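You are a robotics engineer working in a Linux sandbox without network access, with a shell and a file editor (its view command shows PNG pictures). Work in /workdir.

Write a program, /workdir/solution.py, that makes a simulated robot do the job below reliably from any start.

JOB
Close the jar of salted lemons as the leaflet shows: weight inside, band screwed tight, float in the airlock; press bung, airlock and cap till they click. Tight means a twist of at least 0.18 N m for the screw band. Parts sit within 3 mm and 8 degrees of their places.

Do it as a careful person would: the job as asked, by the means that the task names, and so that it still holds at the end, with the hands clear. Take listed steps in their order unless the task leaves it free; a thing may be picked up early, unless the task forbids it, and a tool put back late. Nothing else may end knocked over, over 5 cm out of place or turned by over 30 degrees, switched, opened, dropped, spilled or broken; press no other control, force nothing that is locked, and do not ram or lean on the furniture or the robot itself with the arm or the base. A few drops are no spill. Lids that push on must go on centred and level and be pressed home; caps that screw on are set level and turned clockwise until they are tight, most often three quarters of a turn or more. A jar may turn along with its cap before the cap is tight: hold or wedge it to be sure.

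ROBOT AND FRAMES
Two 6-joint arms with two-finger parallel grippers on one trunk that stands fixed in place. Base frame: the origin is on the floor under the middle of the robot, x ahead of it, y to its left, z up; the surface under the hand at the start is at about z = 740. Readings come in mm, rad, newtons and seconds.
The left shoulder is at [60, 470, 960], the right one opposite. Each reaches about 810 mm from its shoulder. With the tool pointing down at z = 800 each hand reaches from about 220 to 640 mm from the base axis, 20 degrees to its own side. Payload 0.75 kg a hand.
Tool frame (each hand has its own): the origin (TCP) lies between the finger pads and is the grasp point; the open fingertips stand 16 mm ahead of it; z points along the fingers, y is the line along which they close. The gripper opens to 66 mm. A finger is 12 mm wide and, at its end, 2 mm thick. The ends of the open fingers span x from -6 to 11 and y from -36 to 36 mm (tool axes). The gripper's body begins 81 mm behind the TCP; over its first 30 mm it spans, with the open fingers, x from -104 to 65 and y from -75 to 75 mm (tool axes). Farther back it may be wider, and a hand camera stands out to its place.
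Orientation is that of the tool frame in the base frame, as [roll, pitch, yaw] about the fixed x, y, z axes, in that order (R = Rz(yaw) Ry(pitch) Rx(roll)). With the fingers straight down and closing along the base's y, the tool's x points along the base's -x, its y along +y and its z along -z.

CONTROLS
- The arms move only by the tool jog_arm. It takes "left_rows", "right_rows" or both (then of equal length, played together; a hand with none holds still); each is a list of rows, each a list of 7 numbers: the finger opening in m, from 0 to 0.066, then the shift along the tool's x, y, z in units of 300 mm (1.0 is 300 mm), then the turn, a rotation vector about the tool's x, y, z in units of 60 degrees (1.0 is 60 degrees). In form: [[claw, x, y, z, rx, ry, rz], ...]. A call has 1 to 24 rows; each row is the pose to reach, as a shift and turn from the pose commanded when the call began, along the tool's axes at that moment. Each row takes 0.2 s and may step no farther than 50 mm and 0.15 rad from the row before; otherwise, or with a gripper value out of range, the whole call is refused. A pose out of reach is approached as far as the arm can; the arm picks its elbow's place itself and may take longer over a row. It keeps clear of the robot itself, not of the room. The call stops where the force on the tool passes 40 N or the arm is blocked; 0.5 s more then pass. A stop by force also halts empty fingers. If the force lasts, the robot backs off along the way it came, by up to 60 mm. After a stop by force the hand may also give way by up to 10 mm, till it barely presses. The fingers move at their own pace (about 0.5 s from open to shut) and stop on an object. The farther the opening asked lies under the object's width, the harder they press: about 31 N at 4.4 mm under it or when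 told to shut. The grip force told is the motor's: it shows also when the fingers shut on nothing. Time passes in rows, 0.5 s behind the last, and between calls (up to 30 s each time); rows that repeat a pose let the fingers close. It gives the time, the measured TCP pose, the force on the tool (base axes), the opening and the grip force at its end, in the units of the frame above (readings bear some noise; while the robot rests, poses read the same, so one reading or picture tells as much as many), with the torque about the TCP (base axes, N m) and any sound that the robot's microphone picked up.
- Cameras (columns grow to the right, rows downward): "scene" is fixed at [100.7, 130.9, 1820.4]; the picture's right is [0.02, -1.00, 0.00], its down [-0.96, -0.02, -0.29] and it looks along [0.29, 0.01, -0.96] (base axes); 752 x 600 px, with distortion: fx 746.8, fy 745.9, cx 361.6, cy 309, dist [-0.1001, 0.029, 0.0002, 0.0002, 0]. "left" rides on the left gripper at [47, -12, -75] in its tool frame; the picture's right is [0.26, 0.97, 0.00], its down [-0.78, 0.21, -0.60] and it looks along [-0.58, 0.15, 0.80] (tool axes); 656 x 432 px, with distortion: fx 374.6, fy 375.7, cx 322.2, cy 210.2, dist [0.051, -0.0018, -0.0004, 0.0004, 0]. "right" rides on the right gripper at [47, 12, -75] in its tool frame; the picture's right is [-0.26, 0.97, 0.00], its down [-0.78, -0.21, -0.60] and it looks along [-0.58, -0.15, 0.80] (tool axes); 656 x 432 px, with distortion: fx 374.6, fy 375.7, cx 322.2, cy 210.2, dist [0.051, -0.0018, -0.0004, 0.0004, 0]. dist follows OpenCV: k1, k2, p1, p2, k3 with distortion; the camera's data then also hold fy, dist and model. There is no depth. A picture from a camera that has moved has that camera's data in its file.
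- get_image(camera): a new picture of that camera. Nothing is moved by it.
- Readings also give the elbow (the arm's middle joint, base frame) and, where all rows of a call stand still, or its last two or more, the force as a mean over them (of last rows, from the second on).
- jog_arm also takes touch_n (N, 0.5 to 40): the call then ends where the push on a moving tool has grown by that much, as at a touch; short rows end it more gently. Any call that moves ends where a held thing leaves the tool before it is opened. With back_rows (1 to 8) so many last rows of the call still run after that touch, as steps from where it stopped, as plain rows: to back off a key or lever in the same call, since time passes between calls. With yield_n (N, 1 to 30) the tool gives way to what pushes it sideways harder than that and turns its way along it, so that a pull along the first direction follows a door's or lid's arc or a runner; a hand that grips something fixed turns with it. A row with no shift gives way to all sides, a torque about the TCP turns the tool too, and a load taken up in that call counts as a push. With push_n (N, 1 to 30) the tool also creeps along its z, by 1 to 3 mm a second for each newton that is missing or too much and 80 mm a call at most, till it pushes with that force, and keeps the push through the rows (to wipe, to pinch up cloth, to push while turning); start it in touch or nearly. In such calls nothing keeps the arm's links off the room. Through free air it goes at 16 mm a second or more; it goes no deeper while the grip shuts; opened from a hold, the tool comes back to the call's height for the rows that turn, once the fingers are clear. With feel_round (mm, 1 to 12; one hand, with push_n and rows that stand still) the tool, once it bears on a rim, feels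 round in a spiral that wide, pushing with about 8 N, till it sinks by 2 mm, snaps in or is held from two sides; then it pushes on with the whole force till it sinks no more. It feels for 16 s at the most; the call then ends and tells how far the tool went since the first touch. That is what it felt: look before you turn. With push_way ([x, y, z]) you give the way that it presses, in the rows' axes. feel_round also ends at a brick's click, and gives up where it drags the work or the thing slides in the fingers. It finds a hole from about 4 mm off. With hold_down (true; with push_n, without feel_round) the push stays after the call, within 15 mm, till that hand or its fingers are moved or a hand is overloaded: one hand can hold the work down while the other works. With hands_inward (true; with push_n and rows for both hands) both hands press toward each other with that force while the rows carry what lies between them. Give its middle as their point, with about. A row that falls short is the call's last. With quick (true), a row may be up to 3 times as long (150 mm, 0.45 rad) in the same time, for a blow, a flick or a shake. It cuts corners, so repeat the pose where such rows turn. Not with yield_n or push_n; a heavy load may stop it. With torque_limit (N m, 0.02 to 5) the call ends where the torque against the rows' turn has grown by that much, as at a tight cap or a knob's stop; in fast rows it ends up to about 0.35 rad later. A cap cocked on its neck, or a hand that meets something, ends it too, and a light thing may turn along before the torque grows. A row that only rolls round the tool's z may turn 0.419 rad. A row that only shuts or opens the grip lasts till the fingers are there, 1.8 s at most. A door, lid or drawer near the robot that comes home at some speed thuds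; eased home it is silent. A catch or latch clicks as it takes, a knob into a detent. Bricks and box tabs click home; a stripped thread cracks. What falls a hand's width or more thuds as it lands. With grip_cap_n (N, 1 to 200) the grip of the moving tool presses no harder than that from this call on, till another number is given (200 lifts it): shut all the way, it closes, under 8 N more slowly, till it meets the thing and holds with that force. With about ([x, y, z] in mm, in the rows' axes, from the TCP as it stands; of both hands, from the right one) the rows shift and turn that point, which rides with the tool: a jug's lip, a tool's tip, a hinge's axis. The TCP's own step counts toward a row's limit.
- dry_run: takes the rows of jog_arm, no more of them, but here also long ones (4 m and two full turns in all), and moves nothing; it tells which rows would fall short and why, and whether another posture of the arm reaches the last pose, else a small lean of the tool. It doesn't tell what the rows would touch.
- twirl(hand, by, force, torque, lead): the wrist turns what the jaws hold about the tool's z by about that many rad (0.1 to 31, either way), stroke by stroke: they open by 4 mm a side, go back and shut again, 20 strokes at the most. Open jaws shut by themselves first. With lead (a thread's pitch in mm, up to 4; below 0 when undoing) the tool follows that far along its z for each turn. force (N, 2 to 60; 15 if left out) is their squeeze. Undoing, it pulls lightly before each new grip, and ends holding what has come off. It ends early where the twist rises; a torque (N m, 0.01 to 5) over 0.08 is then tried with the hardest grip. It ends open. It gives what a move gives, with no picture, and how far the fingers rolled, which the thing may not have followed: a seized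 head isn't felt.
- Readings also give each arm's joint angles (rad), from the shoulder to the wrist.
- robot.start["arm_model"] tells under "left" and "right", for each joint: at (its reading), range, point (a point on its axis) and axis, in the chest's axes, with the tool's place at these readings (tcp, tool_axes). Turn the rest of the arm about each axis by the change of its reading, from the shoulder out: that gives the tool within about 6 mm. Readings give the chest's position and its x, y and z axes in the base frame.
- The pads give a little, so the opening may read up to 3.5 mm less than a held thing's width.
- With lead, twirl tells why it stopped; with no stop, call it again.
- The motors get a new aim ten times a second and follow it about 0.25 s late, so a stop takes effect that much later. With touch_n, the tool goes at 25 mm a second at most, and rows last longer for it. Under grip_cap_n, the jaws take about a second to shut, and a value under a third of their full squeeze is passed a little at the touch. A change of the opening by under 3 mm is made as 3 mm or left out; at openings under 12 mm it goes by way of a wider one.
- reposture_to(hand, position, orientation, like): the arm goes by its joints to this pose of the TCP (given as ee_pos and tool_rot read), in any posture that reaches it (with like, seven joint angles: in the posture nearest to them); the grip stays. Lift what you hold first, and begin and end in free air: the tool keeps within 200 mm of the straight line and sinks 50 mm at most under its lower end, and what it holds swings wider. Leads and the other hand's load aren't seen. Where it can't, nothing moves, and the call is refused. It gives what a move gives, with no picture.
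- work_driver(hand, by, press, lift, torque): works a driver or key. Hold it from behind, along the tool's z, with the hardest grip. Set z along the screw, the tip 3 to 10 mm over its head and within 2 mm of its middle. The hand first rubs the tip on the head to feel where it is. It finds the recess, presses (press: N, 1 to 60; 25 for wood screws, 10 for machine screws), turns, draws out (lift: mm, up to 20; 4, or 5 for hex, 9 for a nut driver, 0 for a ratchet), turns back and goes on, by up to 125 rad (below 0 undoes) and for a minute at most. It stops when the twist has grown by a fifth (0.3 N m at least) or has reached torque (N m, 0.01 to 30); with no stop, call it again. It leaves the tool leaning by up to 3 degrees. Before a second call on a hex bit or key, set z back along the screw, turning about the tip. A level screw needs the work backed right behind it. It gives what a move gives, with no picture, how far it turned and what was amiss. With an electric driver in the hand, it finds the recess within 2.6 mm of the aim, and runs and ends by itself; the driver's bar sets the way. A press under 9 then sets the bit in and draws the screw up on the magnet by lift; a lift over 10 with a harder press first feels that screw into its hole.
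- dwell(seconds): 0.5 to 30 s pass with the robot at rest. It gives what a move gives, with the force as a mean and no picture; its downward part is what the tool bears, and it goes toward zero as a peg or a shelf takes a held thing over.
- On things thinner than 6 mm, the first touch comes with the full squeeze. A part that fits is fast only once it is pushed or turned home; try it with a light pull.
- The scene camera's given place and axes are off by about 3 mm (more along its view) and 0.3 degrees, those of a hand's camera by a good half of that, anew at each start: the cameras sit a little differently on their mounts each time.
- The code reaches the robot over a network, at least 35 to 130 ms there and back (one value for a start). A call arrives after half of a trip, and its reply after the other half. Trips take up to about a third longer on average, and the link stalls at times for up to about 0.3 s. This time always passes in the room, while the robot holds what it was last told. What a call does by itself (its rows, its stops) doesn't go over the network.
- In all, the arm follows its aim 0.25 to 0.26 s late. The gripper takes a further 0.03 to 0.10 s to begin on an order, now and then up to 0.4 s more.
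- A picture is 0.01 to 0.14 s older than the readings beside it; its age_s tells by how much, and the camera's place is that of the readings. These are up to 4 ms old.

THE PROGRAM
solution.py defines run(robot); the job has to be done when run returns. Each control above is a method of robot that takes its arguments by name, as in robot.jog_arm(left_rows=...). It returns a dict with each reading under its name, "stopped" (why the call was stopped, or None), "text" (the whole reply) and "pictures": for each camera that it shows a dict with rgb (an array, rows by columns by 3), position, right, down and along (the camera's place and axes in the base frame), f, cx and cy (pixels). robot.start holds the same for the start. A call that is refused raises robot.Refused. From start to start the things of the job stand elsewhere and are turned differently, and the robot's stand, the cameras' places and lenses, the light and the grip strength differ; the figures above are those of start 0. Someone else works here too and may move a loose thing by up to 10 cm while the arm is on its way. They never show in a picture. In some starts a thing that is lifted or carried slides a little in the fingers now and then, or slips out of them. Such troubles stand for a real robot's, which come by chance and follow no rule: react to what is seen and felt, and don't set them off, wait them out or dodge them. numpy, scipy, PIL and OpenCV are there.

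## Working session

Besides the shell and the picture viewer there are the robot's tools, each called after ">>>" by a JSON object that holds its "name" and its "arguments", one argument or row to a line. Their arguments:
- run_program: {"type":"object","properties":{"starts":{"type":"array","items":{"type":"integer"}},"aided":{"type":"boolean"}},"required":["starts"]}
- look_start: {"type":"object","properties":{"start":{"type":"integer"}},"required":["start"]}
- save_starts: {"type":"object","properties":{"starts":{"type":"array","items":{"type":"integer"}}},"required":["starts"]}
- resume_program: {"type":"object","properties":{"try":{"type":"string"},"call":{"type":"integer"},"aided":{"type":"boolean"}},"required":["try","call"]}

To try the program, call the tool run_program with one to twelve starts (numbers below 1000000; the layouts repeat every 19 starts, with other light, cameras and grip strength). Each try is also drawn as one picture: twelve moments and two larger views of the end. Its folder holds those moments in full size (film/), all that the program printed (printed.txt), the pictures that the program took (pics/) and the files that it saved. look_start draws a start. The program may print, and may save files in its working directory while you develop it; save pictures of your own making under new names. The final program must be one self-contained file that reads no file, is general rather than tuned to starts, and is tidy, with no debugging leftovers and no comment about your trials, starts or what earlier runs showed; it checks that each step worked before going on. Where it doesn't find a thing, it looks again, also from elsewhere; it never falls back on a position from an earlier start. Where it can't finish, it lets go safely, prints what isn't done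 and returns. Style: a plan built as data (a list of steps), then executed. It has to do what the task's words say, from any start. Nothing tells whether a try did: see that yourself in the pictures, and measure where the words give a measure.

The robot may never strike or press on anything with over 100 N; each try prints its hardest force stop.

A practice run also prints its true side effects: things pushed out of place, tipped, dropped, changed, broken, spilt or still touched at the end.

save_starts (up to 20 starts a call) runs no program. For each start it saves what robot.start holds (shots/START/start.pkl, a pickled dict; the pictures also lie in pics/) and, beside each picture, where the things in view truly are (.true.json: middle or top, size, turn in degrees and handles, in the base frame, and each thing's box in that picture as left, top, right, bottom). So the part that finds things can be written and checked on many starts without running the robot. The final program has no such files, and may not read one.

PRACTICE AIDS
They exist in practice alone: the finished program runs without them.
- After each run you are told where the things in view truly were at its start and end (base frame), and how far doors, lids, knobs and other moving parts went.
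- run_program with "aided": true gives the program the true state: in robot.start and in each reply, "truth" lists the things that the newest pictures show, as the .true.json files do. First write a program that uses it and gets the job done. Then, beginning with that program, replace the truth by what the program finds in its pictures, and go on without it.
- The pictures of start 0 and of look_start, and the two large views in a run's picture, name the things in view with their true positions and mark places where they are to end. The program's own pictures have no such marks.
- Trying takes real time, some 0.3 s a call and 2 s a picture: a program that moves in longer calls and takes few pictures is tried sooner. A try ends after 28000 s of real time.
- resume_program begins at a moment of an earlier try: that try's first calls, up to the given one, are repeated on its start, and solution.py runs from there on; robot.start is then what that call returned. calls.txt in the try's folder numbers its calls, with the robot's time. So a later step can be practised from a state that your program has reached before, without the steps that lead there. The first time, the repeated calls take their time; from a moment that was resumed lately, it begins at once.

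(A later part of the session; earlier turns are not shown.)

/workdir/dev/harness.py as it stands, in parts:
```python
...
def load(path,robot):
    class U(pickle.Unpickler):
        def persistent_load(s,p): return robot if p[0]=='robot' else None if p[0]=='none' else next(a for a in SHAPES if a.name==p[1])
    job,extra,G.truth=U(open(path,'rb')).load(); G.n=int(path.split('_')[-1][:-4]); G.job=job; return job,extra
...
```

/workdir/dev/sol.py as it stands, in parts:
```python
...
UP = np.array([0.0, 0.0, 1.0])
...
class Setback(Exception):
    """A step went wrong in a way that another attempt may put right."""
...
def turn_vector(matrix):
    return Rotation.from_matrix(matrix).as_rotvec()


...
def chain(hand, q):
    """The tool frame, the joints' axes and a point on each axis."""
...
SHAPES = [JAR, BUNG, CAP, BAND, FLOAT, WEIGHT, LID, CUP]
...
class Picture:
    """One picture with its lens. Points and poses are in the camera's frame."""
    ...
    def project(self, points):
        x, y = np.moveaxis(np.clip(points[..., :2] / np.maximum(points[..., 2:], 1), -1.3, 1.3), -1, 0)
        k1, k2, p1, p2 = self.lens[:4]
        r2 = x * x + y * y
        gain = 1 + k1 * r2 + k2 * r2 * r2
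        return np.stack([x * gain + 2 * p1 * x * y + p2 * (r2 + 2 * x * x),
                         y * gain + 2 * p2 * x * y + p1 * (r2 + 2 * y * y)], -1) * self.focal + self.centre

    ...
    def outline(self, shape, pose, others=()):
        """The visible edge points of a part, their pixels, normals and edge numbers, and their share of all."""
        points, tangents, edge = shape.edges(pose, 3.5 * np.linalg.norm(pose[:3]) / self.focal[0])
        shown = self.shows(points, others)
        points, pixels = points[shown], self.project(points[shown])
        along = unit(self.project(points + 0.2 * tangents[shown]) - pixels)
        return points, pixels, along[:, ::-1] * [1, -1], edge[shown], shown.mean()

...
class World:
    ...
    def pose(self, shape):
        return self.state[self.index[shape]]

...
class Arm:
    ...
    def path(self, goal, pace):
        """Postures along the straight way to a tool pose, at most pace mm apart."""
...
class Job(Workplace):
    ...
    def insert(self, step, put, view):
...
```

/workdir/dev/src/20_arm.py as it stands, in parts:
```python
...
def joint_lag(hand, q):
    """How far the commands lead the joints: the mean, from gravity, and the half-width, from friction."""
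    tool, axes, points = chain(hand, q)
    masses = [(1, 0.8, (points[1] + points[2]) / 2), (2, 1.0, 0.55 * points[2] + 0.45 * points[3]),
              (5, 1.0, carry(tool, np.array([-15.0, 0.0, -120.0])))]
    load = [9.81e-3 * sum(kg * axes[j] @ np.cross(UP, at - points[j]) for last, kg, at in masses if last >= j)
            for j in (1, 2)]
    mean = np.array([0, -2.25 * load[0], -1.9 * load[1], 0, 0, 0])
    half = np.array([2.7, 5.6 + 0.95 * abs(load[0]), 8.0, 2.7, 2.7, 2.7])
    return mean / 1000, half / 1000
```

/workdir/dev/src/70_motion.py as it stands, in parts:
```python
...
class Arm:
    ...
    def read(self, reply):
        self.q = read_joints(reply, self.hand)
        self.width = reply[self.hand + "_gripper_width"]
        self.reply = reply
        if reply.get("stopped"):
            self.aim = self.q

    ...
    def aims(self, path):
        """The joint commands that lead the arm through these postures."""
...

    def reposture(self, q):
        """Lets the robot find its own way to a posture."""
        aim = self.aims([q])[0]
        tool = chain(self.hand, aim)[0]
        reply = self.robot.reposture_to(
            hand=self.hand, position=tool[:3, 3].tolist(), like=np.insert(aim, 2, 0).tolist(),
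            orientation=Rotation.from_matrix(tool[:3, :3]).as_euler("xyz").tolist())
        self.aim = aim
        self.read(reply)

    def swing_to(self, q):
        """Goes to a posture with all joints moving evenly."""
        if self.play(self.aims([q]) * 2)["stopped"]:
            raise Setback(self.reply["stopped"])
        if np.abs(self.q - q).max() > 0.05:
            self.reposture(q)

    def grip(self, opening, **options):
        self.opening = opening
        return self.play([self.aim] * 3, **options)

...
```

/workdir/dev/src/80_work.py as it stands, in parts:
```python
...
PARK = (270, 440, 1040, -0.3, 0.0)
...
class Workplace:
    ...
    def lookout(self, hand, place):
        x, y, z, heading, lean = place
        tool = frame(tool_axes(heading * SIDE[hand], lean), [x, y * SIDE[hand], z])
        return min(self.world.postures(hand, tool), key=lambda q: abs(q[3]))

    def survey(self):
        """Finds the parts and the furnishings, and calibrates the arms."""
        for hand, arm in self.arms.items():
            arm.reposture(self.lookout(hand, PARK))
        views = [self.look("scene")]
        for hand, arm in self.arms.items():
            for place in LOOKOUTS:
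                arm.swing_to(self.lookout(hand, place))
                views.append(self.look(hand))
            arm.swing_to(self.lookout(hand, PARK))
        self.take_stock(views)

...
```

```bash
cd /workdir && cat dev/harness.py solution.py dev/build.py dev/t7.py dev/t_stock.py; ls runs; tail -40 runs/023*/printed.txt
```

```text
"""dev only: traces a Job, saves its state for resuming, draws overlays"""
import sys, os, pickle, time, glob; sys.path.insert(0,'/workdir/dev')
import sol; from sol import *
np.set_printoptions(precision=1,suppress=True,linewidth=200)
NAMES={'jar':'lemon jar','weight':'brown weight','lid':'white jar lid','float':'orange float','band':'screw band','bung':'red bung','airlock cup':'airlock cup','cap':'green airlock cap'}
class G: n=0; truth={}; job=None; verbose=1; tiles=[]; t=0
class Proxy:
    def __init__(s,r): s.r=r; s.start=r.start; s.Refused=r.Refused; s.note(r.start)
    def note(s,r):
        for t in r.get('truth') or []: G.truth[t['name']]=t
    def __getattr__(s,k):
        f=getattr(s.r,k)
        def g(**kw):
            G.n+=1
            try: r=f(**kw)
            except s.r.Refused as e: print('  #%d %s REFUSED %s'%(G.n,k,e)); raise
            s.note(r); G.last=r
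            extra=[l for l in r.get('text','').split('\n') if l and not l.startswith(('time_s','left_','right_','chest','truth','left joints','right joints','stopped in','stops so far')) and k!='get_image']
            if r.get('stopped') or extra: print('  #%d %s %s %s'%(G.n,k,(r.get('stopped') or '').replace('; the commanded pose is now the measured one',''),[e[:160] for e in extra]))
            return r
        return g
def wrap_(cls,name,after):
    f=getattr(cls,name)
    def g(*a,**k):
        r=f(*a,**k); after(r,*a,**k); return r
    setattr(cls,name,g)
def tile(pic,shape,pose,label,exp=None):
    u=pic.project(pose[:3]); r=(shape.size*1.25+3)*pic.focal[0]/max(pose[2],30); k=120/r
    im=cv2.warpAffine(pic.rgb,np.array([[k,0,120-k*u[0]],[0,k,120-k*u[1]]]),(240,240),flags=cv2.INTER_CUBIC)
    for p in pic.outline(shape,pose,getattr(pic,'oth',()))[1][::2 if k<2 else 1]: cv2.circle(im,tuple(np.round(((p-u)*k+120)*16).astype(int)),11,(255,0,255),-1,cv2.LINE_AA,4)
    cv2.putText(im,label,(2,14),0,.5,(0,0,0),3); cv2.putText(im,label,(2,14),0,.5,(255,255,0),1); G.tiles.append(im)
def on_track(r,pic,shape,exp,cov,others=()):
    if not G.job or G.job.room is None: return
    pic.oth=others; tile(pic,shape,r.pose if r else exp,'#%d %s %s'%(G.n,shape.name[-6:],'%d'%(r.quality*100) if r else None))
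    G.tracks.append(dict(n=G.n,shape=shape.name,exp=exp,cov=cov,others=[(a.name,b) for a,b in others],mount=pic.mount,opening=pic.opening,r=r and tuple(r)))
    if r and G.verbose:
        R=pic.mount[:3,:3] if pic.mount is not None else np.eye(3)
        print('  #%d see %s q%.2f sh%.2f d(tool)'%(G.n,shape.name,r.quality,r.shown),R@(r.pose-exp)[:3],'tilt',np.degrees(R@(r.pose-exp)[3:]),'rng %d'%np.linalg.norm(r.pose[:3]))
G.tracks=[]
wrap_(Picture,'track',on_track)
def on_move(r,arm,goal,*a,**k):
    if G.verbose>1: print('  #%d move z%.1f off'%(G.n,carry(goal,FINGERTIP)[2]-TABLE),r,'F',np.array(arm.reply[arm.hand+'_ft_force']))
wrap_(Arm,'move',on_move)
wrap_(Arm,'grip',lambda r,arm,w,**k: G.verbose and w<1 and print('  #%d grip width %.1f force %.1f'%(G.n,arm.width,r[arm.hand+'_gripper_force'])))
wrap_(Workplace,'travel',lambda r,job,arm,q: (G.verbose>1 or (r or 99)<15) and print('  #%d travel %s gap %s'%(G.n,arm.hand,r)))
G.log=[]
wrap_(Arm,'read',lambda r,arm,rep: G.log.append(dict(n=G.n,hand=arm.hand,aim=getattr(arm,'aim',None),q=arm.q,F=rep[arm.hand+'_ft_force'],M=rep[arm.hand+'_torque'],w=arm.width,stopped=rep.get('stopped'),held=G.job and G.job.load and G.job.load[0].name)))
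wrap_(Arm,'reposture',lambda r,arm,q: G.n>2 and print('  #%d REPOSTURE'%G.n,q,G.log[-2]['q']))
def show(st): return st and '%s c%.1f lean %d head %d q%s'%(st.hand,st.cost,round(np.degrees(st.lean)),round(np.degrees(st.heading)),st.q)
def cmp_truth(job):
    o=[]
    for sh,p in job.world.parts():
        t=G.truth.get(NAMES[sh.name])
        if t: o.append('%s%s'%(sh.name[-4:],p[:3]-t['centre']))
    print('  est-truth',*o)
def truth(*names):
    for n in names:
        t=G.truth.get(NAMES[n]); print('  truth',t and {k:v for k,v in t.items() if k not in('size',)})
class Pk(pickle.Pickler):
    def persistent_id(s,o):
        if isinstance(o,Shape): return ('shape',o.name)
        if isinstance(o,Proxy): return ('robot',)
        if isinstance(o,Picture): return ('none',)
def save(job,**extra):
    Pk(open('state_%d.pkl'%G.n,'wb')).dump((job,extra,G.truth)); print('  saved at call',G.n)
def load(path,robot):
    class U(pickle.Unpickler):
        def persistent_load(s,p): return robot if p[0]=='robot' else None if p[0]=='none' else next(a for a in SHAPES if a.name==p[1])
    job,extra,G.truth=U(open(path,'rb')).load(); G.n=int(path.split('_')[-1][:-4]); G.job=job; return job,extra
def finish():
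    T=G.tiles
    pickle.dump(G.tracks,open('tracks.pkl','wb')); pickle.dump(G.log,open('log.pkl','wb'))
    for k in range(0,len(T),32):
        t=T[k:k+32]; t+=[t[0]*0]*(-len(t)%8); cv2.imwrite('tiles%d.png'%(k//32),np.vstack([np.hstack(t[i:i+8]) for i in range(0,len(t),8)])[...,::-1])
import sys; sys.path.insert(0,'/workdir/dev')
from harness import *
def run(robot):
    robot=Proxy(robot); G.verbose=1
    try:
        job,ex=load('/workdir/runs/022_start22/state_243.pkl',robot)
        def st(lab,arm,pose,names):
            p=carry_pose(arm.tool,job.load.pose) if job.load else carry(arm.tool,FINGERTIP); r=arm.reply; h=arm.hand
            print(lab,'#%d'%G.n,'pos',p[:3]-pose[:3],'F',np.array(r[h+'_ft_force']),end=' ')
            robot.get_image(camera=h); print([G.truth[NAMES[n]]['centre'] for n in names])
        for step in PLAN[5:6]:
            cost,take,put=job.choose(step); print(step.shape.name,show(take),'|',show(put))
            view=job.pick(step.shape,take); arm=job.load.arm
            try: goal=job.insert(step,put,view)
            except Setback as e: print(e); break
            seat=job.seat(step,step.seat); names=(step.shape.name,'jar')
            st('in',arm,seat,names); save(job,put=put); G.verbose=1
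            arm.move(goal,3); st('goal',arm,seat,names)
            for f in (8,14,20,26,32):
                r=arm.press(arm.tool,f,seat[:3]); st('press%d'%f,arm,seat,names)
                if 'snap' in r['text']: break
            print('  left',job.leave_on_jar(step)); cmp_truth(job)
        save(job)
    finally: finish()
import glob,sys
src=''.join(open(f).read() for f in sorted(glob.glob('/workdir/dev/src/[0-9]*.py'))).rstrip()+'\n'
open('/workdir/dev/sol.py','w').write(src)
if 'final' in sys.argv: open('/workdir/solution.py','w').write(src)
import sys,pickle; sys.path.insert(0,'/workdir/dev')
from sol import *
np.set_printoptions(precision=2,suppress=True,linewidth=200)
def loads(hand,q):
    tool, axes, points = chain(hand, q)
    masses = [(1, 0.8, (points[1] + points[2]) / 2), (2, 1.0, 0.55 * points[2] + 0.45 * points[3]),(5, 1.0, carry(tool, np.array([-15.0, 0.0, -120.0])))]
    return np.array([9.81e-3 * sum(kg * axes[j] @ np.cross(UP, at - points[j]) for last, kg, at in masses if last >= j) for j in range(6)])
sets={}
for r in ('017_start20','017_start26'):
    L=pickle.load(open('runs/%s/lag.pkl'%r,'rb')); sets[r]=[('left',e['q']-a['q'],e['aim']-e['q'],e['q'],e['kind']) for a,e in zip(L,L[1:]) if e['kind']!='hold']
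for r in ('018_start22','016_start19'):
    L=pickle.load(open('runs/%s/log.pkl'%r,'rb'))[:130 if '18' in r else 95]; last={}; o=sets[r]=[]
    for e in L:
        h=e['hand']
        if h in last and e['aim'] is not None and not e['stopped']: o.append((h,e['q']-last[h],e['aim']-e['q'],e['q'],'x'))
        last[h]=e['q']
for name,S in sets.items():
  print(name,len(S))
  for j in range(6):
    R=[(np.sign(d[j]),loads(h,q)[j],lag[j]*1000,abs(d[j])>.05) for h,d,lag,q,k in S if abs(d[j])>.004]
    s,l,y,big=np.array(R).T; A=np.c_[np.ones(len(s)),l,s,s*abs(l),s*big]
    if j in(0,5): A[:,[1,3]]=0
    c=np.linalg.lstsq(A,y,rcond=None)[0]; print('  ',j,len(s),'c0,grav,half,half*load,big',c,'res %.1f'%np.std(y-A@c),'load range %.1f %.1f'%(l.min(),l.max()))
from dv import *
def views_of(s):
    st,L,th=survey(s); job=Job(type('R',(),dict(start=st))); W=job.world; V=[]
    for e in L:
        c=e['cam']; d=e['r']['pictures'][c]
        V.append(View(c,None,Picture(d)) if c=='scene' else View(c,read_joints(e['last'],c),Picture(d,W.mount(c),e['last'][c+'_gripper_width'])))
    return job,V,th
if __name__=='__main__':
  for s in eval(sys.argv[1]):
    job,V,th=views_of(s); t0=time.time(); job.take_stock(V); W=job.world; o=[]
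    for sh in SHAPES:
        if sh not in W.placed: o.append(sh.name[-4:]+' MISSING'); continue
        e=(W.pose(sh)[:3]-th[NAMES[sh]]['centre'])[:2]; o.append('%s (%.0f,%.0f)'%(sh.name[-4:],*e))
    print(s,' '.join(o),len(job.room.blocks),'%.1fs'%(time.time()-t0),flush=True)
    job.robot=None
    for a in job.arms.values(): a.robot=None; a.reply=None
    import harness; harness.Pk(open('/workdir/tmp/job%d.pkl'%s,'wb')).dump((job,{},th))
002_start0
003_start16
004_start16
005_start16
006_start16
007_start16
008_start16
009_start19
009_start20
009_start21
009_start22
009_start23
009_start24
009_start25
009_start26
009_start27
009_start28
009_start29
009_start30
010_start31
010_start32
010_start33
010_start34
010_start35
010_start36
010_start37
011_start34
012_start34
013_start34
014_start34
015_start34
016_start19
016_start20
017_start20
017_start26
018_start22
019_start22
020_start22
021_start22
022_start22
023_start22
airlock cup left c0.0 lean 90 head 350 q[0.7 0.4 2.1 0.3 0.5 0.5] | left c0.0 lean 90 head 300 q[ 0.9  0.6  2.1 -0.1 -1.1  0.1]
  #248 see airlock cup q0.42 sh0.94 d(tool) [-0.4 -0.9 -0.3] tilt [ 0.  -1.  -0.9] rng 129
Traceback (most recent call last):
  File "solution.py", line 13, in run
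    view=job.pick(step.shape,take); arm=job.load.arm
  File "/workdir/dev/sol.py", line 1233, in pick
    arm = self.take_hold(shape, stance)
  File "/workdir/dev/sol.py", line 1224, in take_hold
    raise Setback("the fingers are in touch with something")
sol.Setback: the fingers are in touch with something
```

View /workdir/start0/pics/000_scene.png

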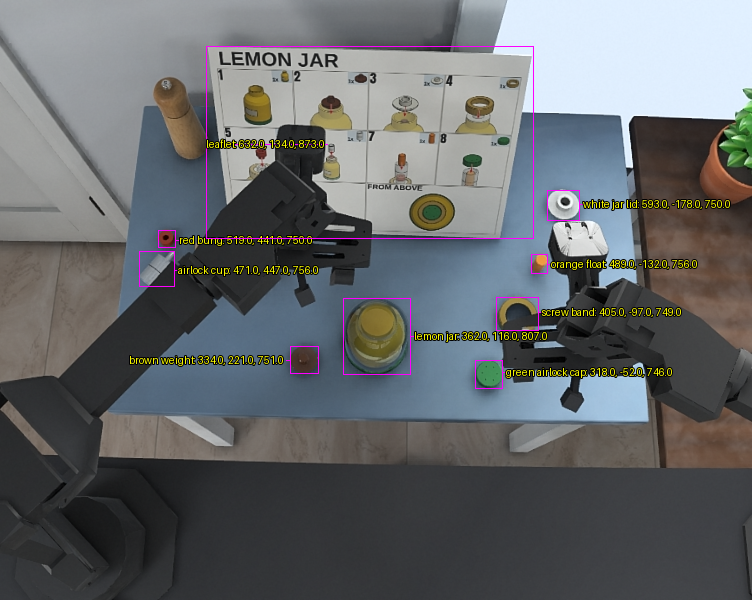

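```bash
cd /workdir && cat > dev/t8.py <<'E'
import sys,pickle; sys.path.insert(0,'/workdir/dev')
from sol import *
np.set_printoptions(precision=1,suppress=True,linewidth=200)
L=pickle.load(open(sys.argv[1]+'/log.pkl','rb'))
a,b=int(sys.argv[2]),int(sys.argv[3])
for e in L:
    if a<=e['n']<=b and e['aim'] is not None:
        h=e['hand']; A=chain(h,e['aim'])[0]; Q=chain(h,e['q'])[0]
        print(e['n'],h[0],'q',np.round(e['q'],2).tolist(),'lag',(e['aim']-e['q'])*1000,'dp',(A-Q)[:3,3],'dr',turn_vector(A[:3,:3]@Q[:3,:3].T)*1000,'F',np.array(e['F']),e['held'] or '',(e['stopped'] or '')[:20])
E
python dev/t8.py runs/023_start22 0 999; tail -30 runs/023_start22/calls.txt | cut -c1-250
```

```text
244 l q [0.98, 0.68, 0.9, 0.02, 1.4, -0.02] lag [ -0.7 -20.8   8.3   1.3  -5.3  -1.4] dp [-0.2  0.6  9.2] dr [-15.4  -9.1  -0.6] F [  9.1 -13.8   0. ]  
245 l q [0.68, 0.18, 2.02, 0.19, 0.82, 0.64] lag [-3.  -5.5 -5.6 -6.2  8.2  5.4] dp [1.9 0.9 3.3] dr [ 1.3 -4.   3.5] F [10.  -8.  -2.9]  
246 l q [0.68, 0.32, 2.06, 0.24, 0.63, 0.58] lag [ -4.8   7.1  -2.  -19.8  11.9  14.9] dp [ 0.1  4.7 -2.8] dr [19.3  8.5  3.1] F [ 1.6 -2.   5.4]  
247 l q [0.68, 0.35, 2.06, 0.24, 0.61, 0.58] lag [ -2.3   9.3  -1.1 -15.    8.4   9.7] dp [-0.9  3.6 -3.7] dr [16.8  9.2 -0.6] F [-0.2 -1.1  5.2]  
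249 l q [0.68, 0.37, 2.06, 0.23, 0.59, 0.57] lag [ -0.6   3.7   6.7 -11.7   6.2   4.8] dp [-3.   4.1 -3.2] dr [15.4  9.5 -4.4] F [0.9 0.  4.1]  
250 l q [0.68, 0.37, 2.07, 0.23, 0.59, 0.58] lag [ -4.9   3.5   7.6 -11.5  10.6   4.2] dp [-2.9  5.9 -3.4] dr [17.8 13.9 -1.4] F [-0.1 -0.3  2.2]  
251 l q [0.68, 0.37, 2.07, 0.23, 0.59, 0.58] lag [ -6.5   3.5   6.9 -11.6  10.5   4.1] dp [-2.3  6.2 -3.2] dr [17.3 13.2  0.2] F [ 2.6 -2.8  1. ]  
252 l q [0.68, 0.37, 2.07, 0.23, 0.59, 0.58] lag [ -6.6   3.4   6.6 -11.6  10.5   4.1] dp [-2.1  6.1 -3.1] dr [17.1 12.9  0.3] F [ 2.5 -2.8  0. ]  
253 l q [0.68, 0.37, 2.07, 0.23, 0.59, 0.58] lag [ -6.5   3.2   6.4 -11.5  10.5   4.2] dp [-2.1  6.  -3. ] dr [16.8 12.5  0.2] F [ 2.2 -2.1 -0.1]  
254 l q [0.68, 0.37, 2.07, 0.23, 0.59, 0.58] lag [ -4.6   3.1   6.4 -11.6   8.4   4.1] dp [-2.2  5.3 -2.9] dr [15.8 10.6 -1.5] F [ 1.7 -1.6 -0.1]  
255 l q [0.68, 0.42, 2.08, 0.27, 0.53, 0.53] lag [ -0.9  11.1   2.5 -23.    3.7  20.8] dp [-1.9  4.6 -5.2] dr [20.6  8.9  2.4] F [ 2.9 -1.4  4.2]  
256 l q [0.68, 0.43, 2.07, 0.27, 0.52, 0.53] lag [  2.9  13.8 -12.8 -19.7   3.7  14.6] dp [ 1.8 -0.7 -3.1] dr [11.1 -0.8 -4.9] F [-6.8  6.1  5.1]  
227 278.4 s get_image
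228 282.9 s jog_arm
229 284.1 s jog_arm
230 285.6 s jog_arm
231 287.6 s jog_arm
232 287.6 s get_image
233 289.6 s jog_arm
234 289.7 s get_image
235 291.6 s jog_arm
236 291.7 s get_image
237 293.6 s jog_arm
238 293.7 s get_image
239 295.7 s jog_arm
240 295.8 s get_image
241 297.2 s jog_arm
242 298.7 s jog_arm
243 298.8 s get_image
244 301.7 s jog_arm
245 304.3 s jog_arm
246 305.5 s jog_arm
247 306.6 s jog_arm
248 306.7 s get_image
249 308.0 s jog_arm
250 308.9 s jog_arm
251 309.9 s jog_arm
252 310.8 s jog_arm
253 311.8 s jog_arm
254 312.8 s jog_arm
255 314.1 s jog_arm
256 315.1 s jog_arm
```

```bash
cd /workdir && python - <<'E'
import re
p='dev/src/20_arm.py'; s=open(p).read()
a=s.index("    load = [9.81e-3"); 
s=s[:a]+'''    load = np.array([9.81e-3 * sum(kg * axes[j] @ np.cross(UP, at - points[j]) for last, kg, at in masses if last >= j)
                     for j in range(6)])
    mean = -load * [0, 2.4, 1.8, 11, 6.3, 0]
    half = np.array([2.5, 4.2 + 1.15 * abs(load[1]), 7.8, 2.5, 3.2, 2.5])
    return mean / 1000, half / 1000


'''
open(p,'w').write(s)
p='dev/src/70_motion.py'; s=open(p).read()
a=s.index("    def reposture(self, q):"); b=s.index("    def grip(self")
s=s[:a]+'''    def swing_to(self, q, splits=3):
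        """Goes to a posture by the joints, in shorter legs if the robot refuses the whole way."""
        aim = self.aims([q])[0]
        tool = chain(self.hand, aim)[0]
        try:
            reply = self.robot.reposture_to(
                hand=self.hand, position=tool[:3, 3].tolist(), like=np.insert(aim, 2, 0).tolist(),
                orientation=Rotation.from_matrix(tool[:3, :3]).as_euler("xyz").tolist())
        except self.robot.Refused as refusal:
            if not splits:
                raise Setback(f"the arm finds no way ({refusal})") from refusal
            for stop in ((self.q + q) / 2, q):
                self.swing_to(stop, splits - 1)
            return
        self.aim = aim
        self.read(reply)
        if reply["stopped"]:
            raise Setback(reply["stopped"])

'''+s[b:]
open(p,'w').write(s)
p='dev/src/80_work.py'; s=open(p).read()
s=s.replace("arm.reposture(self.lookout(hand, PARK))","arm.swing_to(self.lookout(hand, PARK))")
open(p,'w').write(s)
p='dev/harness.py'; s=open(p).read()
s=re.sub(r"wrap_\(Arm,'reposture'.*\n","",s)
open(p,'w').write(s)
E
python dev/build.py; tail -5 dev/src/20_arm.py
```

```text
    mean = -load * [0, 2.4, 1.8, 11, 6.3, 0]
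    half = np.array([2.5, 4.2 + 1.15 * abs(load[1]), 7.8, 2.5, 3.2, 2.5])
    return mean / 1000, half / 1000
```

>>> {"name": "resume_program", "arguments": {
  "try": "022_start22",
  "call": 243,
  "aided": true
}}

```text
start 22: the program ran to its end; ended at 317 s after 16 calls; force stops 0; side effects: fj airlock is still touched; picture: runs/024_start22/film.png
truly, at the start (base frame, mm): lemon jar middle [368.0, 1.0, 807.0], turned 124.0 degrees; brown weight middle [421.0, 395.0, 751.0], turned 25.0 degrees; white jar lid middle [484.0, 59.0, 750.0], turned 43.0 degrees; orange float middle [344.0, 103.0, 756.0], turned -117.0 degrees; screw band middle [600.0, -219.0, 749.0], turned 96.0 degrees; red bung middle [351.0, 321.0, 750.0], turned -52.0 degrees; airlock cup middle [334.0, 207.0, 756.0], turned 1.0 degrees; green airlock cap middle [297.0, -128.0, 746.0], turned 76.0 degrees; airlock drainer middle [480.0, 280.0, 754.0], turned -90.0 degrees; leaflet middle [651.0, 68.0, 873.0], turned -91.0 degrees; salt mill middle [690.0, 370.0, 830.0], turned -90.0 degrees
truly, at the end (base frame, mm): lemon jar middle [366.0, 3.0, 807.0], turned 123.0 degrees; brown weight middle [365.0, 4.0, 855.0], turned -15.0 degrees; white jar lid middle [366.0, 4.0, 879.0], turned 45.0 degrees; orange float middle [344.0, 103.0, 756.0], turned -117.0 degrees; screw band middle [366.0, 3.0, 872.0], turned -72.0 degrees; red bung middle [366.0, 4.0, 890.0], turned -60.0 degrees; airlock cup middle [368.0, 4.0, 953.0], turned 135.0 degrees; green airlock cap middle [297.0, -128.0, 746.0], turned 76.0 degrees; leaflet middle [651.0, 68.0, 873.0], turned -91.0 degrees; airlock drainer middle [480.0, 280.0, 754.0], turned -90.0 degrees; green pizza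 box lid flap middle [280.0, -695.0, 741.0], turned to 0.0 degrees (shut 90.0, open 0.0)
truly, parts that move: green pizza box lid flap turns from 90 (shut) to 0 (open) degrees: 0 at the start, 0 to 0 on the way, 0 at the end
airlock cup left c0.0 lean 90 head 350 q[0.7 0.4 2.1 0.3 0.5 0.5] | left c0.0 lean 90 head 300 q[ 0.9  0.6  2.1 -0.1 -1.1  0.1]
  #248 see airlock cup q0.36 sh0.95 d(tool) [-1.1  0.9  2.5] tilt [0.  0.4 0.6] rng 129
  #252 grip width 29.8 force 32.8
  #254 see airlock cup q0.29 sh0.96 d(tool) [ 0.8  0.1 -2.9] tilt [ 0.  -0.5 -1.1] rng 94
  #255 reposture_to REFUSED it found no way there; nothing moved
the jar isn't where it was
  saved at call 259
```

```bash
cd /workdir && python dev/t8.py runs/024_start22 0 999; ls runs/024_start22/pics
```

```text
244 l q [0.98, 0.68, 0.9, 0.02, 1.4, -0.02] lag [ -0.7 -21.1   8.1   1.3  -5.3  -1.4] dp [-0.2  0.5  9.4] dr [-15.8  -9.3  -0.6] F [  9.7 -13.8   1. ]  
245 l q [0.67, 0.2, 2.01, 0.18, 0.84, 0.65] lag [ -0.6 -30.1   5.3   3.   -9.4   3.4] dp [ 2.1 -1.6 10.3] dr [-22.5 -25.1   7.1] F [11.  -8.2 -2.6]  
246 l q [0.68, 0.33, 2.06, 0.22, 0.65, 0.59] lag [ 2.  -2.9  1.5  5.6 -5.5 -1.9] dp [-0.  -1.6  1. ] dr [-6.5 -3.8  1. ] F [ 0.4 -0.4  4.8]  
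247 l q [0.68, 0.36, 2.06, 0.22, 0.63, 0.59] lag [ 1.7 -7.2 -9.5  6.8 -7.1 -5.5] dp [ 4.4 -5.1  5.2] dr [-17.4 -17.3  -1. ] F [-6.7  5.8  4.3]  
249 l q [0.67, 0.38, 2.06, 0.24, 0.61, 0.57] lag [-1.5 -7.9 -8.2 -1.  -5.3  1.2] dp [ 5.1 -2.9  4.9] dr [-11.9 -17.4   2.7] F [-5.5  4.1  4.5]  
250 l q [0.67, 0.44, 2.07, 0.26, 0.54, 0.54] lag [ 1.9 -5.3 -1.7  0.2  0.8  7.3] dp [ 0.7 -1.6  2.4] dr [-4.2 -3.5  5.3] F [ 1.4 -1.6  4.9]  
251 l q [0.67, 0.45, 2.06, 0.27, 0.54, 0.54] lag [ 4.6 -7.4 -7.9  3.8 -2.8  2.3] dp [ 2.9 -4.9  4.6] dr [-12.5 -12.6   1.1] F [-4.5  3.6  5.2]  
252 l q [0.67, 0.45, 2.06, 0.27, 0.54, 0.53] lag [ 4.7 -8.3 -6.9 -1.8 -1.3 11.7] dp [ 2.7 -4.2  4.6] dr [ -9.3 -11.6   5.6] F [-3.6  2.8  3.7]  
253 l q [0.67, 0.36, 2.05, 0.23, 0.64, 0.58] lag [  3.7 -30.1  -8.9   0.4  -4.2  -0. ] dp [ 6.2 -6.7 13.8] dr [-26.5 -34.   -2.8] F [ 0.   0.4 -8.5] airlock cup 
256 l q [0.81, 0.31, 2.06, 0.06, -0.05, 0.36] lag [  0.5 -30.1   2.1 -15.5 -13.6  15.6] dp [ 2.1 -2.6 16.5] dr [-30.3 -28.5  -0.5] F [ 8.4 -8.  -6.3] airlock cup 
257 l q [0.94, 0.27, 2.08, -0.14, -0.76, 0.17] lag [  1.2 -32.2   0.4  -1.6  -4.5  -6.3] dp [-2.2  1.4 18.4] dr [-25.8 -27.3  -2.8] F [  8.1 -11.1  -6.5] airlock cup 
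258 l q [0.95, 0.42, 2.1, -0.11, -0.93, 0.13] lag [ -0.5  -4.2   2.7  -0.4 -10.5   1.3] dp [-0.3  0.6  3.4] dr [-10.8  -5.3  -0.6] F [ 2.4 -1.9  5.2] airlock cup 
285_left.json
285_left.png
290_left.json
290_left.png
296_left.json
296_left.png
302_left.json
302_left.png
```

View /workdir/runs/024_start22/film.png

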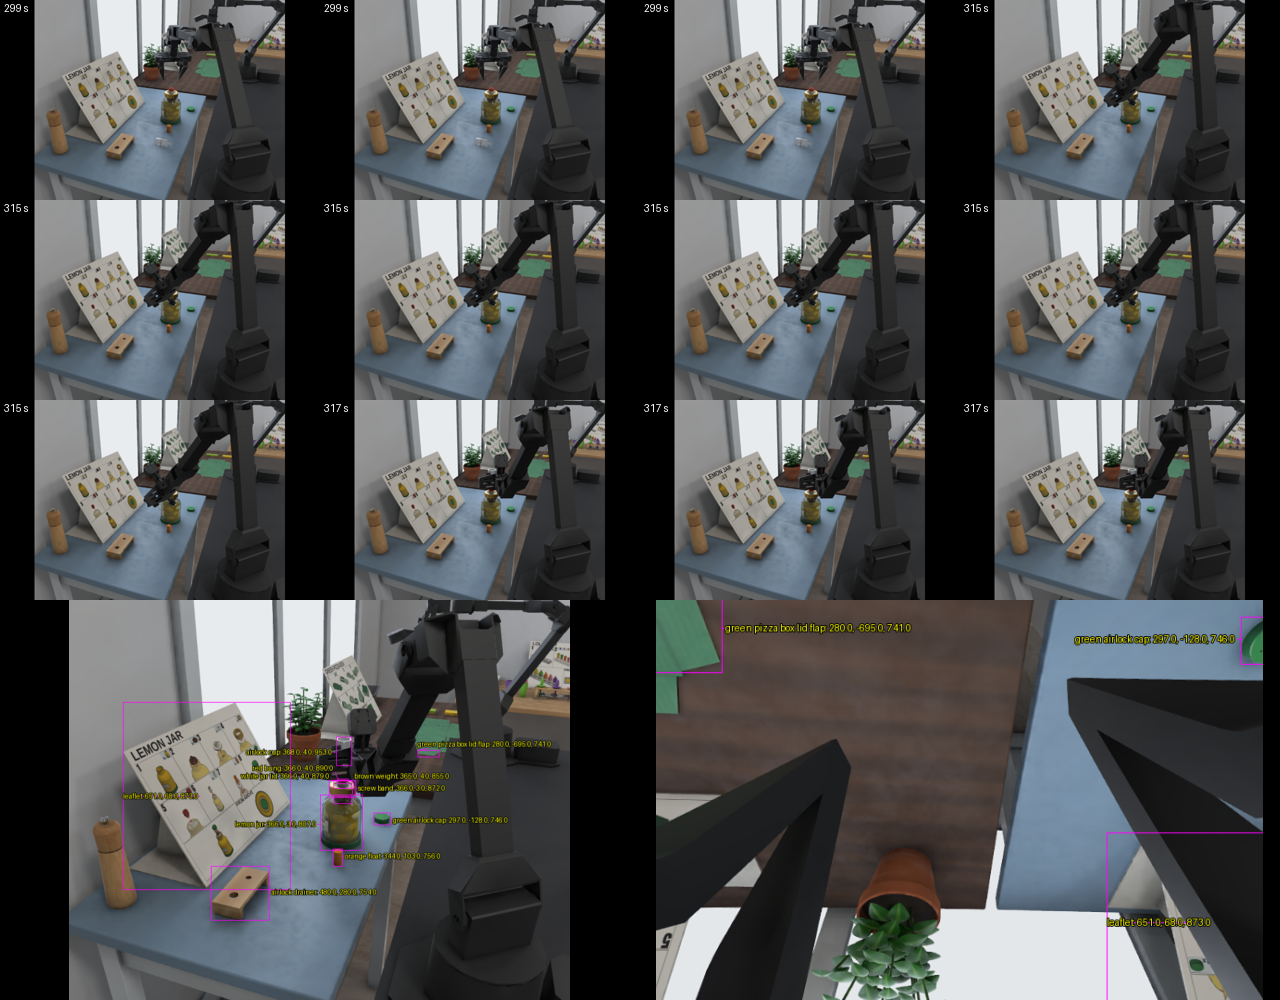

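```bash
cd /workdir && python -c "
import cv2,numpy as np
a=[cv2.imread('runs/024_start22/pics/%d_left.png'%k) for k in (285,290,296,302)]
cv2.imwrite('tmp/v.png',np.vstack([np.hstack(a[:2]),np.hstack(a[2:])]))"
```

```text
(no output)
```

View /workdir/tmp/v.png

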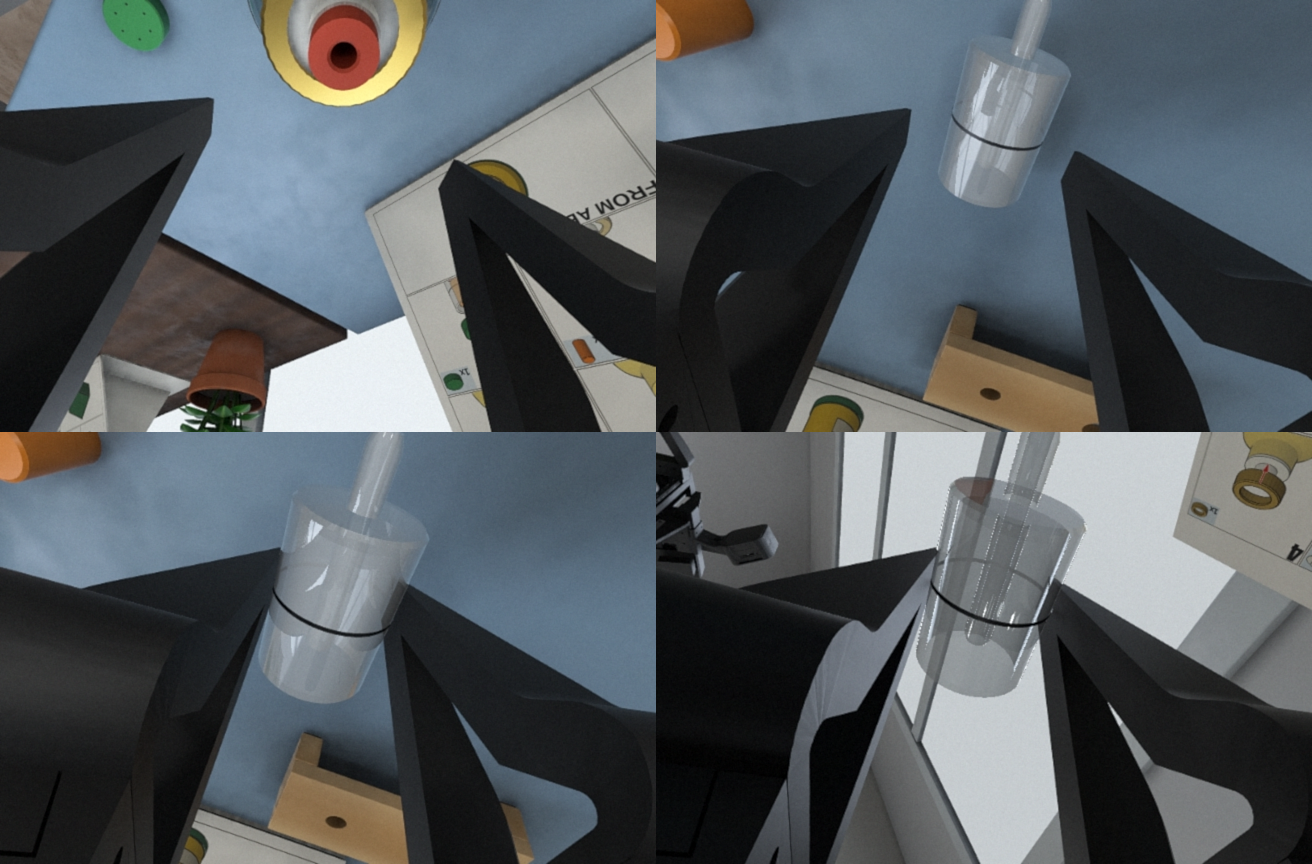

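```bash
cd /workdir && cat dev/dv.py && cat > dev/t9.py <<'E'
"""big overlay of tracks: run n..."""
from dv import *
import re,glob,json
from PIL import Image
def pics_of(run):
    calls=[l.split() for l in open(run+'/calls.txt') if l[0].isdigit()]
    files=sorted(glob.glob(run+'/pics/*.png'),key=lambda f:int(f.split('/')[-1].split('_')[0]))
    ns=[int(c[0]) for c in calls if c[3]=='get_image']
    return dict(zip(ns[::-1],files[::-1]))
def pic_of(f,t):
    d={k:np.array(v) if isinstance(v,list) else v for k,v in json.load(open(f[:-4]+'.json')).items()}; d['rgb']=np.array(Image.open(f))
    return Picture(d,t['mount'],t['opening'])
SH={s.name:s for s in SHAPES}
if __name__=='__main__':
  run=glob.glob('runs/%s*'%sys.argv[1])[0]; P=pics_of(run); T=pickle.load(open(run+'/tracks.pkl','rb')); out=[]
  for t in T:
    if str(t['n']) in sys.argv[2:] or '%d%s'%(t['n'],t['shape'][-3:]) in sys.argv[2:]:
        pic=pic_of(P[t['n']],t); sh=SH[t['shape']]; pose=t['r'][0] if t['r'] else t['exp']
        u=pic.project(pose[:3]); r=(sh.size*1.2+3)*pic.focal[0]/pose[2]; k=250/r
        im=cv2.warpAffine(pic.rgb,np.array([[k,0,250-k*u[0]],[0,k,250-k*u[1]]]),(500,500),flags=cv2.INTER_CUBIC)
        for ps,c in ((t['exp'],(0,255,0)),(pose,(255,0,255))):
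          for p in pic.outline(sh,ps,[(SH[a],b) for a,b in t['others']])[1]: cv2.circle(im,tuple(np.round(((p-u)*k+250)*16).astype(int)),14,c,-1,cv2.LINE_AA,4)
        cv2.putText(im,'#%d %s %s'%(t['n'],sh.name,t['r'] and '%.2f'%t['r'][2]),(2,16),0,.6,(255,255,0),2); out.append(im)
  out+=[out[0]*0]*(-len(out)%min(3,len(out))); n=min(3,len(out))
  cv2.imwrite('tmp/v.png',np.vstack([np.hstack(out[i:i+n]) for i in range(0,len(out),n)])[...,::-1])
E
python dev/t9.py 024 248 254
```

```text
import sys; sys.path.insert(0,'/workdir/dev')
import os; os.environ['OMP_NUM_THREADS']='1'; os.environ['OPENBLAS_NUM_THREADS']='1'
from sol import *; from data import survey; import time, pickle
cv2.setNumThreads(1); np.set_printoptions(precision=2,suppress=True,linewidth=200)
NAMES={JAR:'lemon jar',WEIGHT:'brown weight',LID:'white jar lid',FLOAT:'orange float',BAND:'screw band',BUNG:'red bung',CUP:'airlock cup',CAP:'green airlock cap'}
def draw(pic,items,scale=1,im=None,col=(255,0,255)):
    im=cv2.resize(pic.rgb,None,fx=scale,fy=scale,interpolation=cv2.INTER_CUBIC) if im is None else im
    for sh,pose,*lab in items:
        px=pic.outline(sh,pose)[1]
        for u in px: cv2.circle(im,tuple(np.round(((u+.5)*scale-.5)*16).astype(int)),12,col,-1,cv2.LINE_AA,4)
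        if lab and len(px): cv2.putText(im,lab[0],tuple((px.max(0)*scale).astype(int)),0,.45,(255,255,0),1,cv2.LINE_AA)
    return im
def sheet(ims,n,name='/workdir/tmp/a.png'):
    h=max(i.shape[0] for i in ims); w=max(i.shape[1] for i in ims)
    ims=[np.pad(i,((0,h-i.shape[0]),(0,w-i.shape[1]),(0,0))) for i in ims]
    while len(ims)%n: ims.append(ims[0]*0)
    cv2.imwrite(name,np.vstack([np.hstack(ims[i:i+n]) for i in range(0,len(ims),n)])[...,::-1])
```

View /workdir/tmp/v.png

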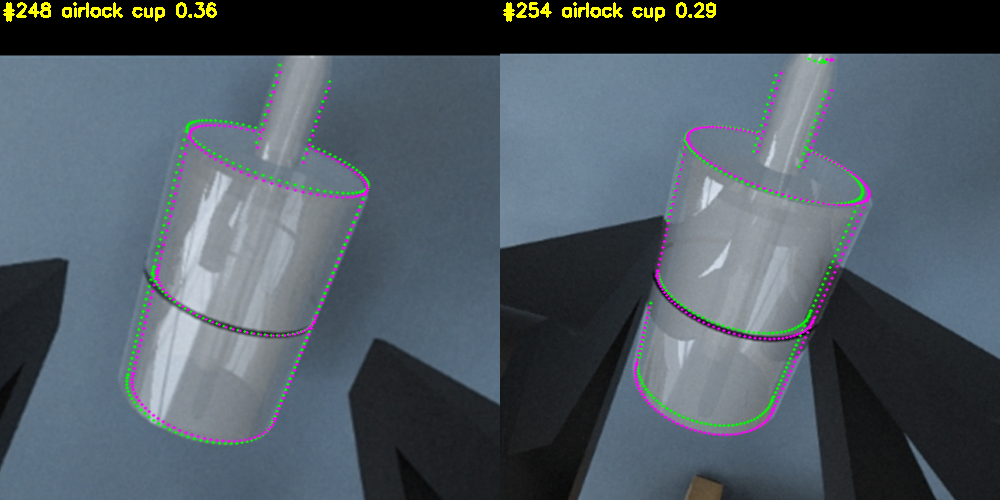

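```bash
cd /workdir && python -c "
import cv2,numpy as np
a=[cv2.imread('runs/024_start22/pics/%d_left.png'%k) for k in (290,296,302)]
o=[]
for im,(x,y) in zip(a,((360,110),(345,140),(350,140))):
    k=3.4 if y==110 else 2.9
    w=cv2.warpAffine(im,np.array([[k,0,260-k*x],[0,k,400-k*y]]),(520,800),flags=cv2.INTER_CUBIC).astype(float)
    o.append(np.clip((w-110)*1.8+128,0,255).astype(np.uint8))
cv2.imwrite('tmp/v.png',np.hstack(o))"
```

```text
(no output)
```

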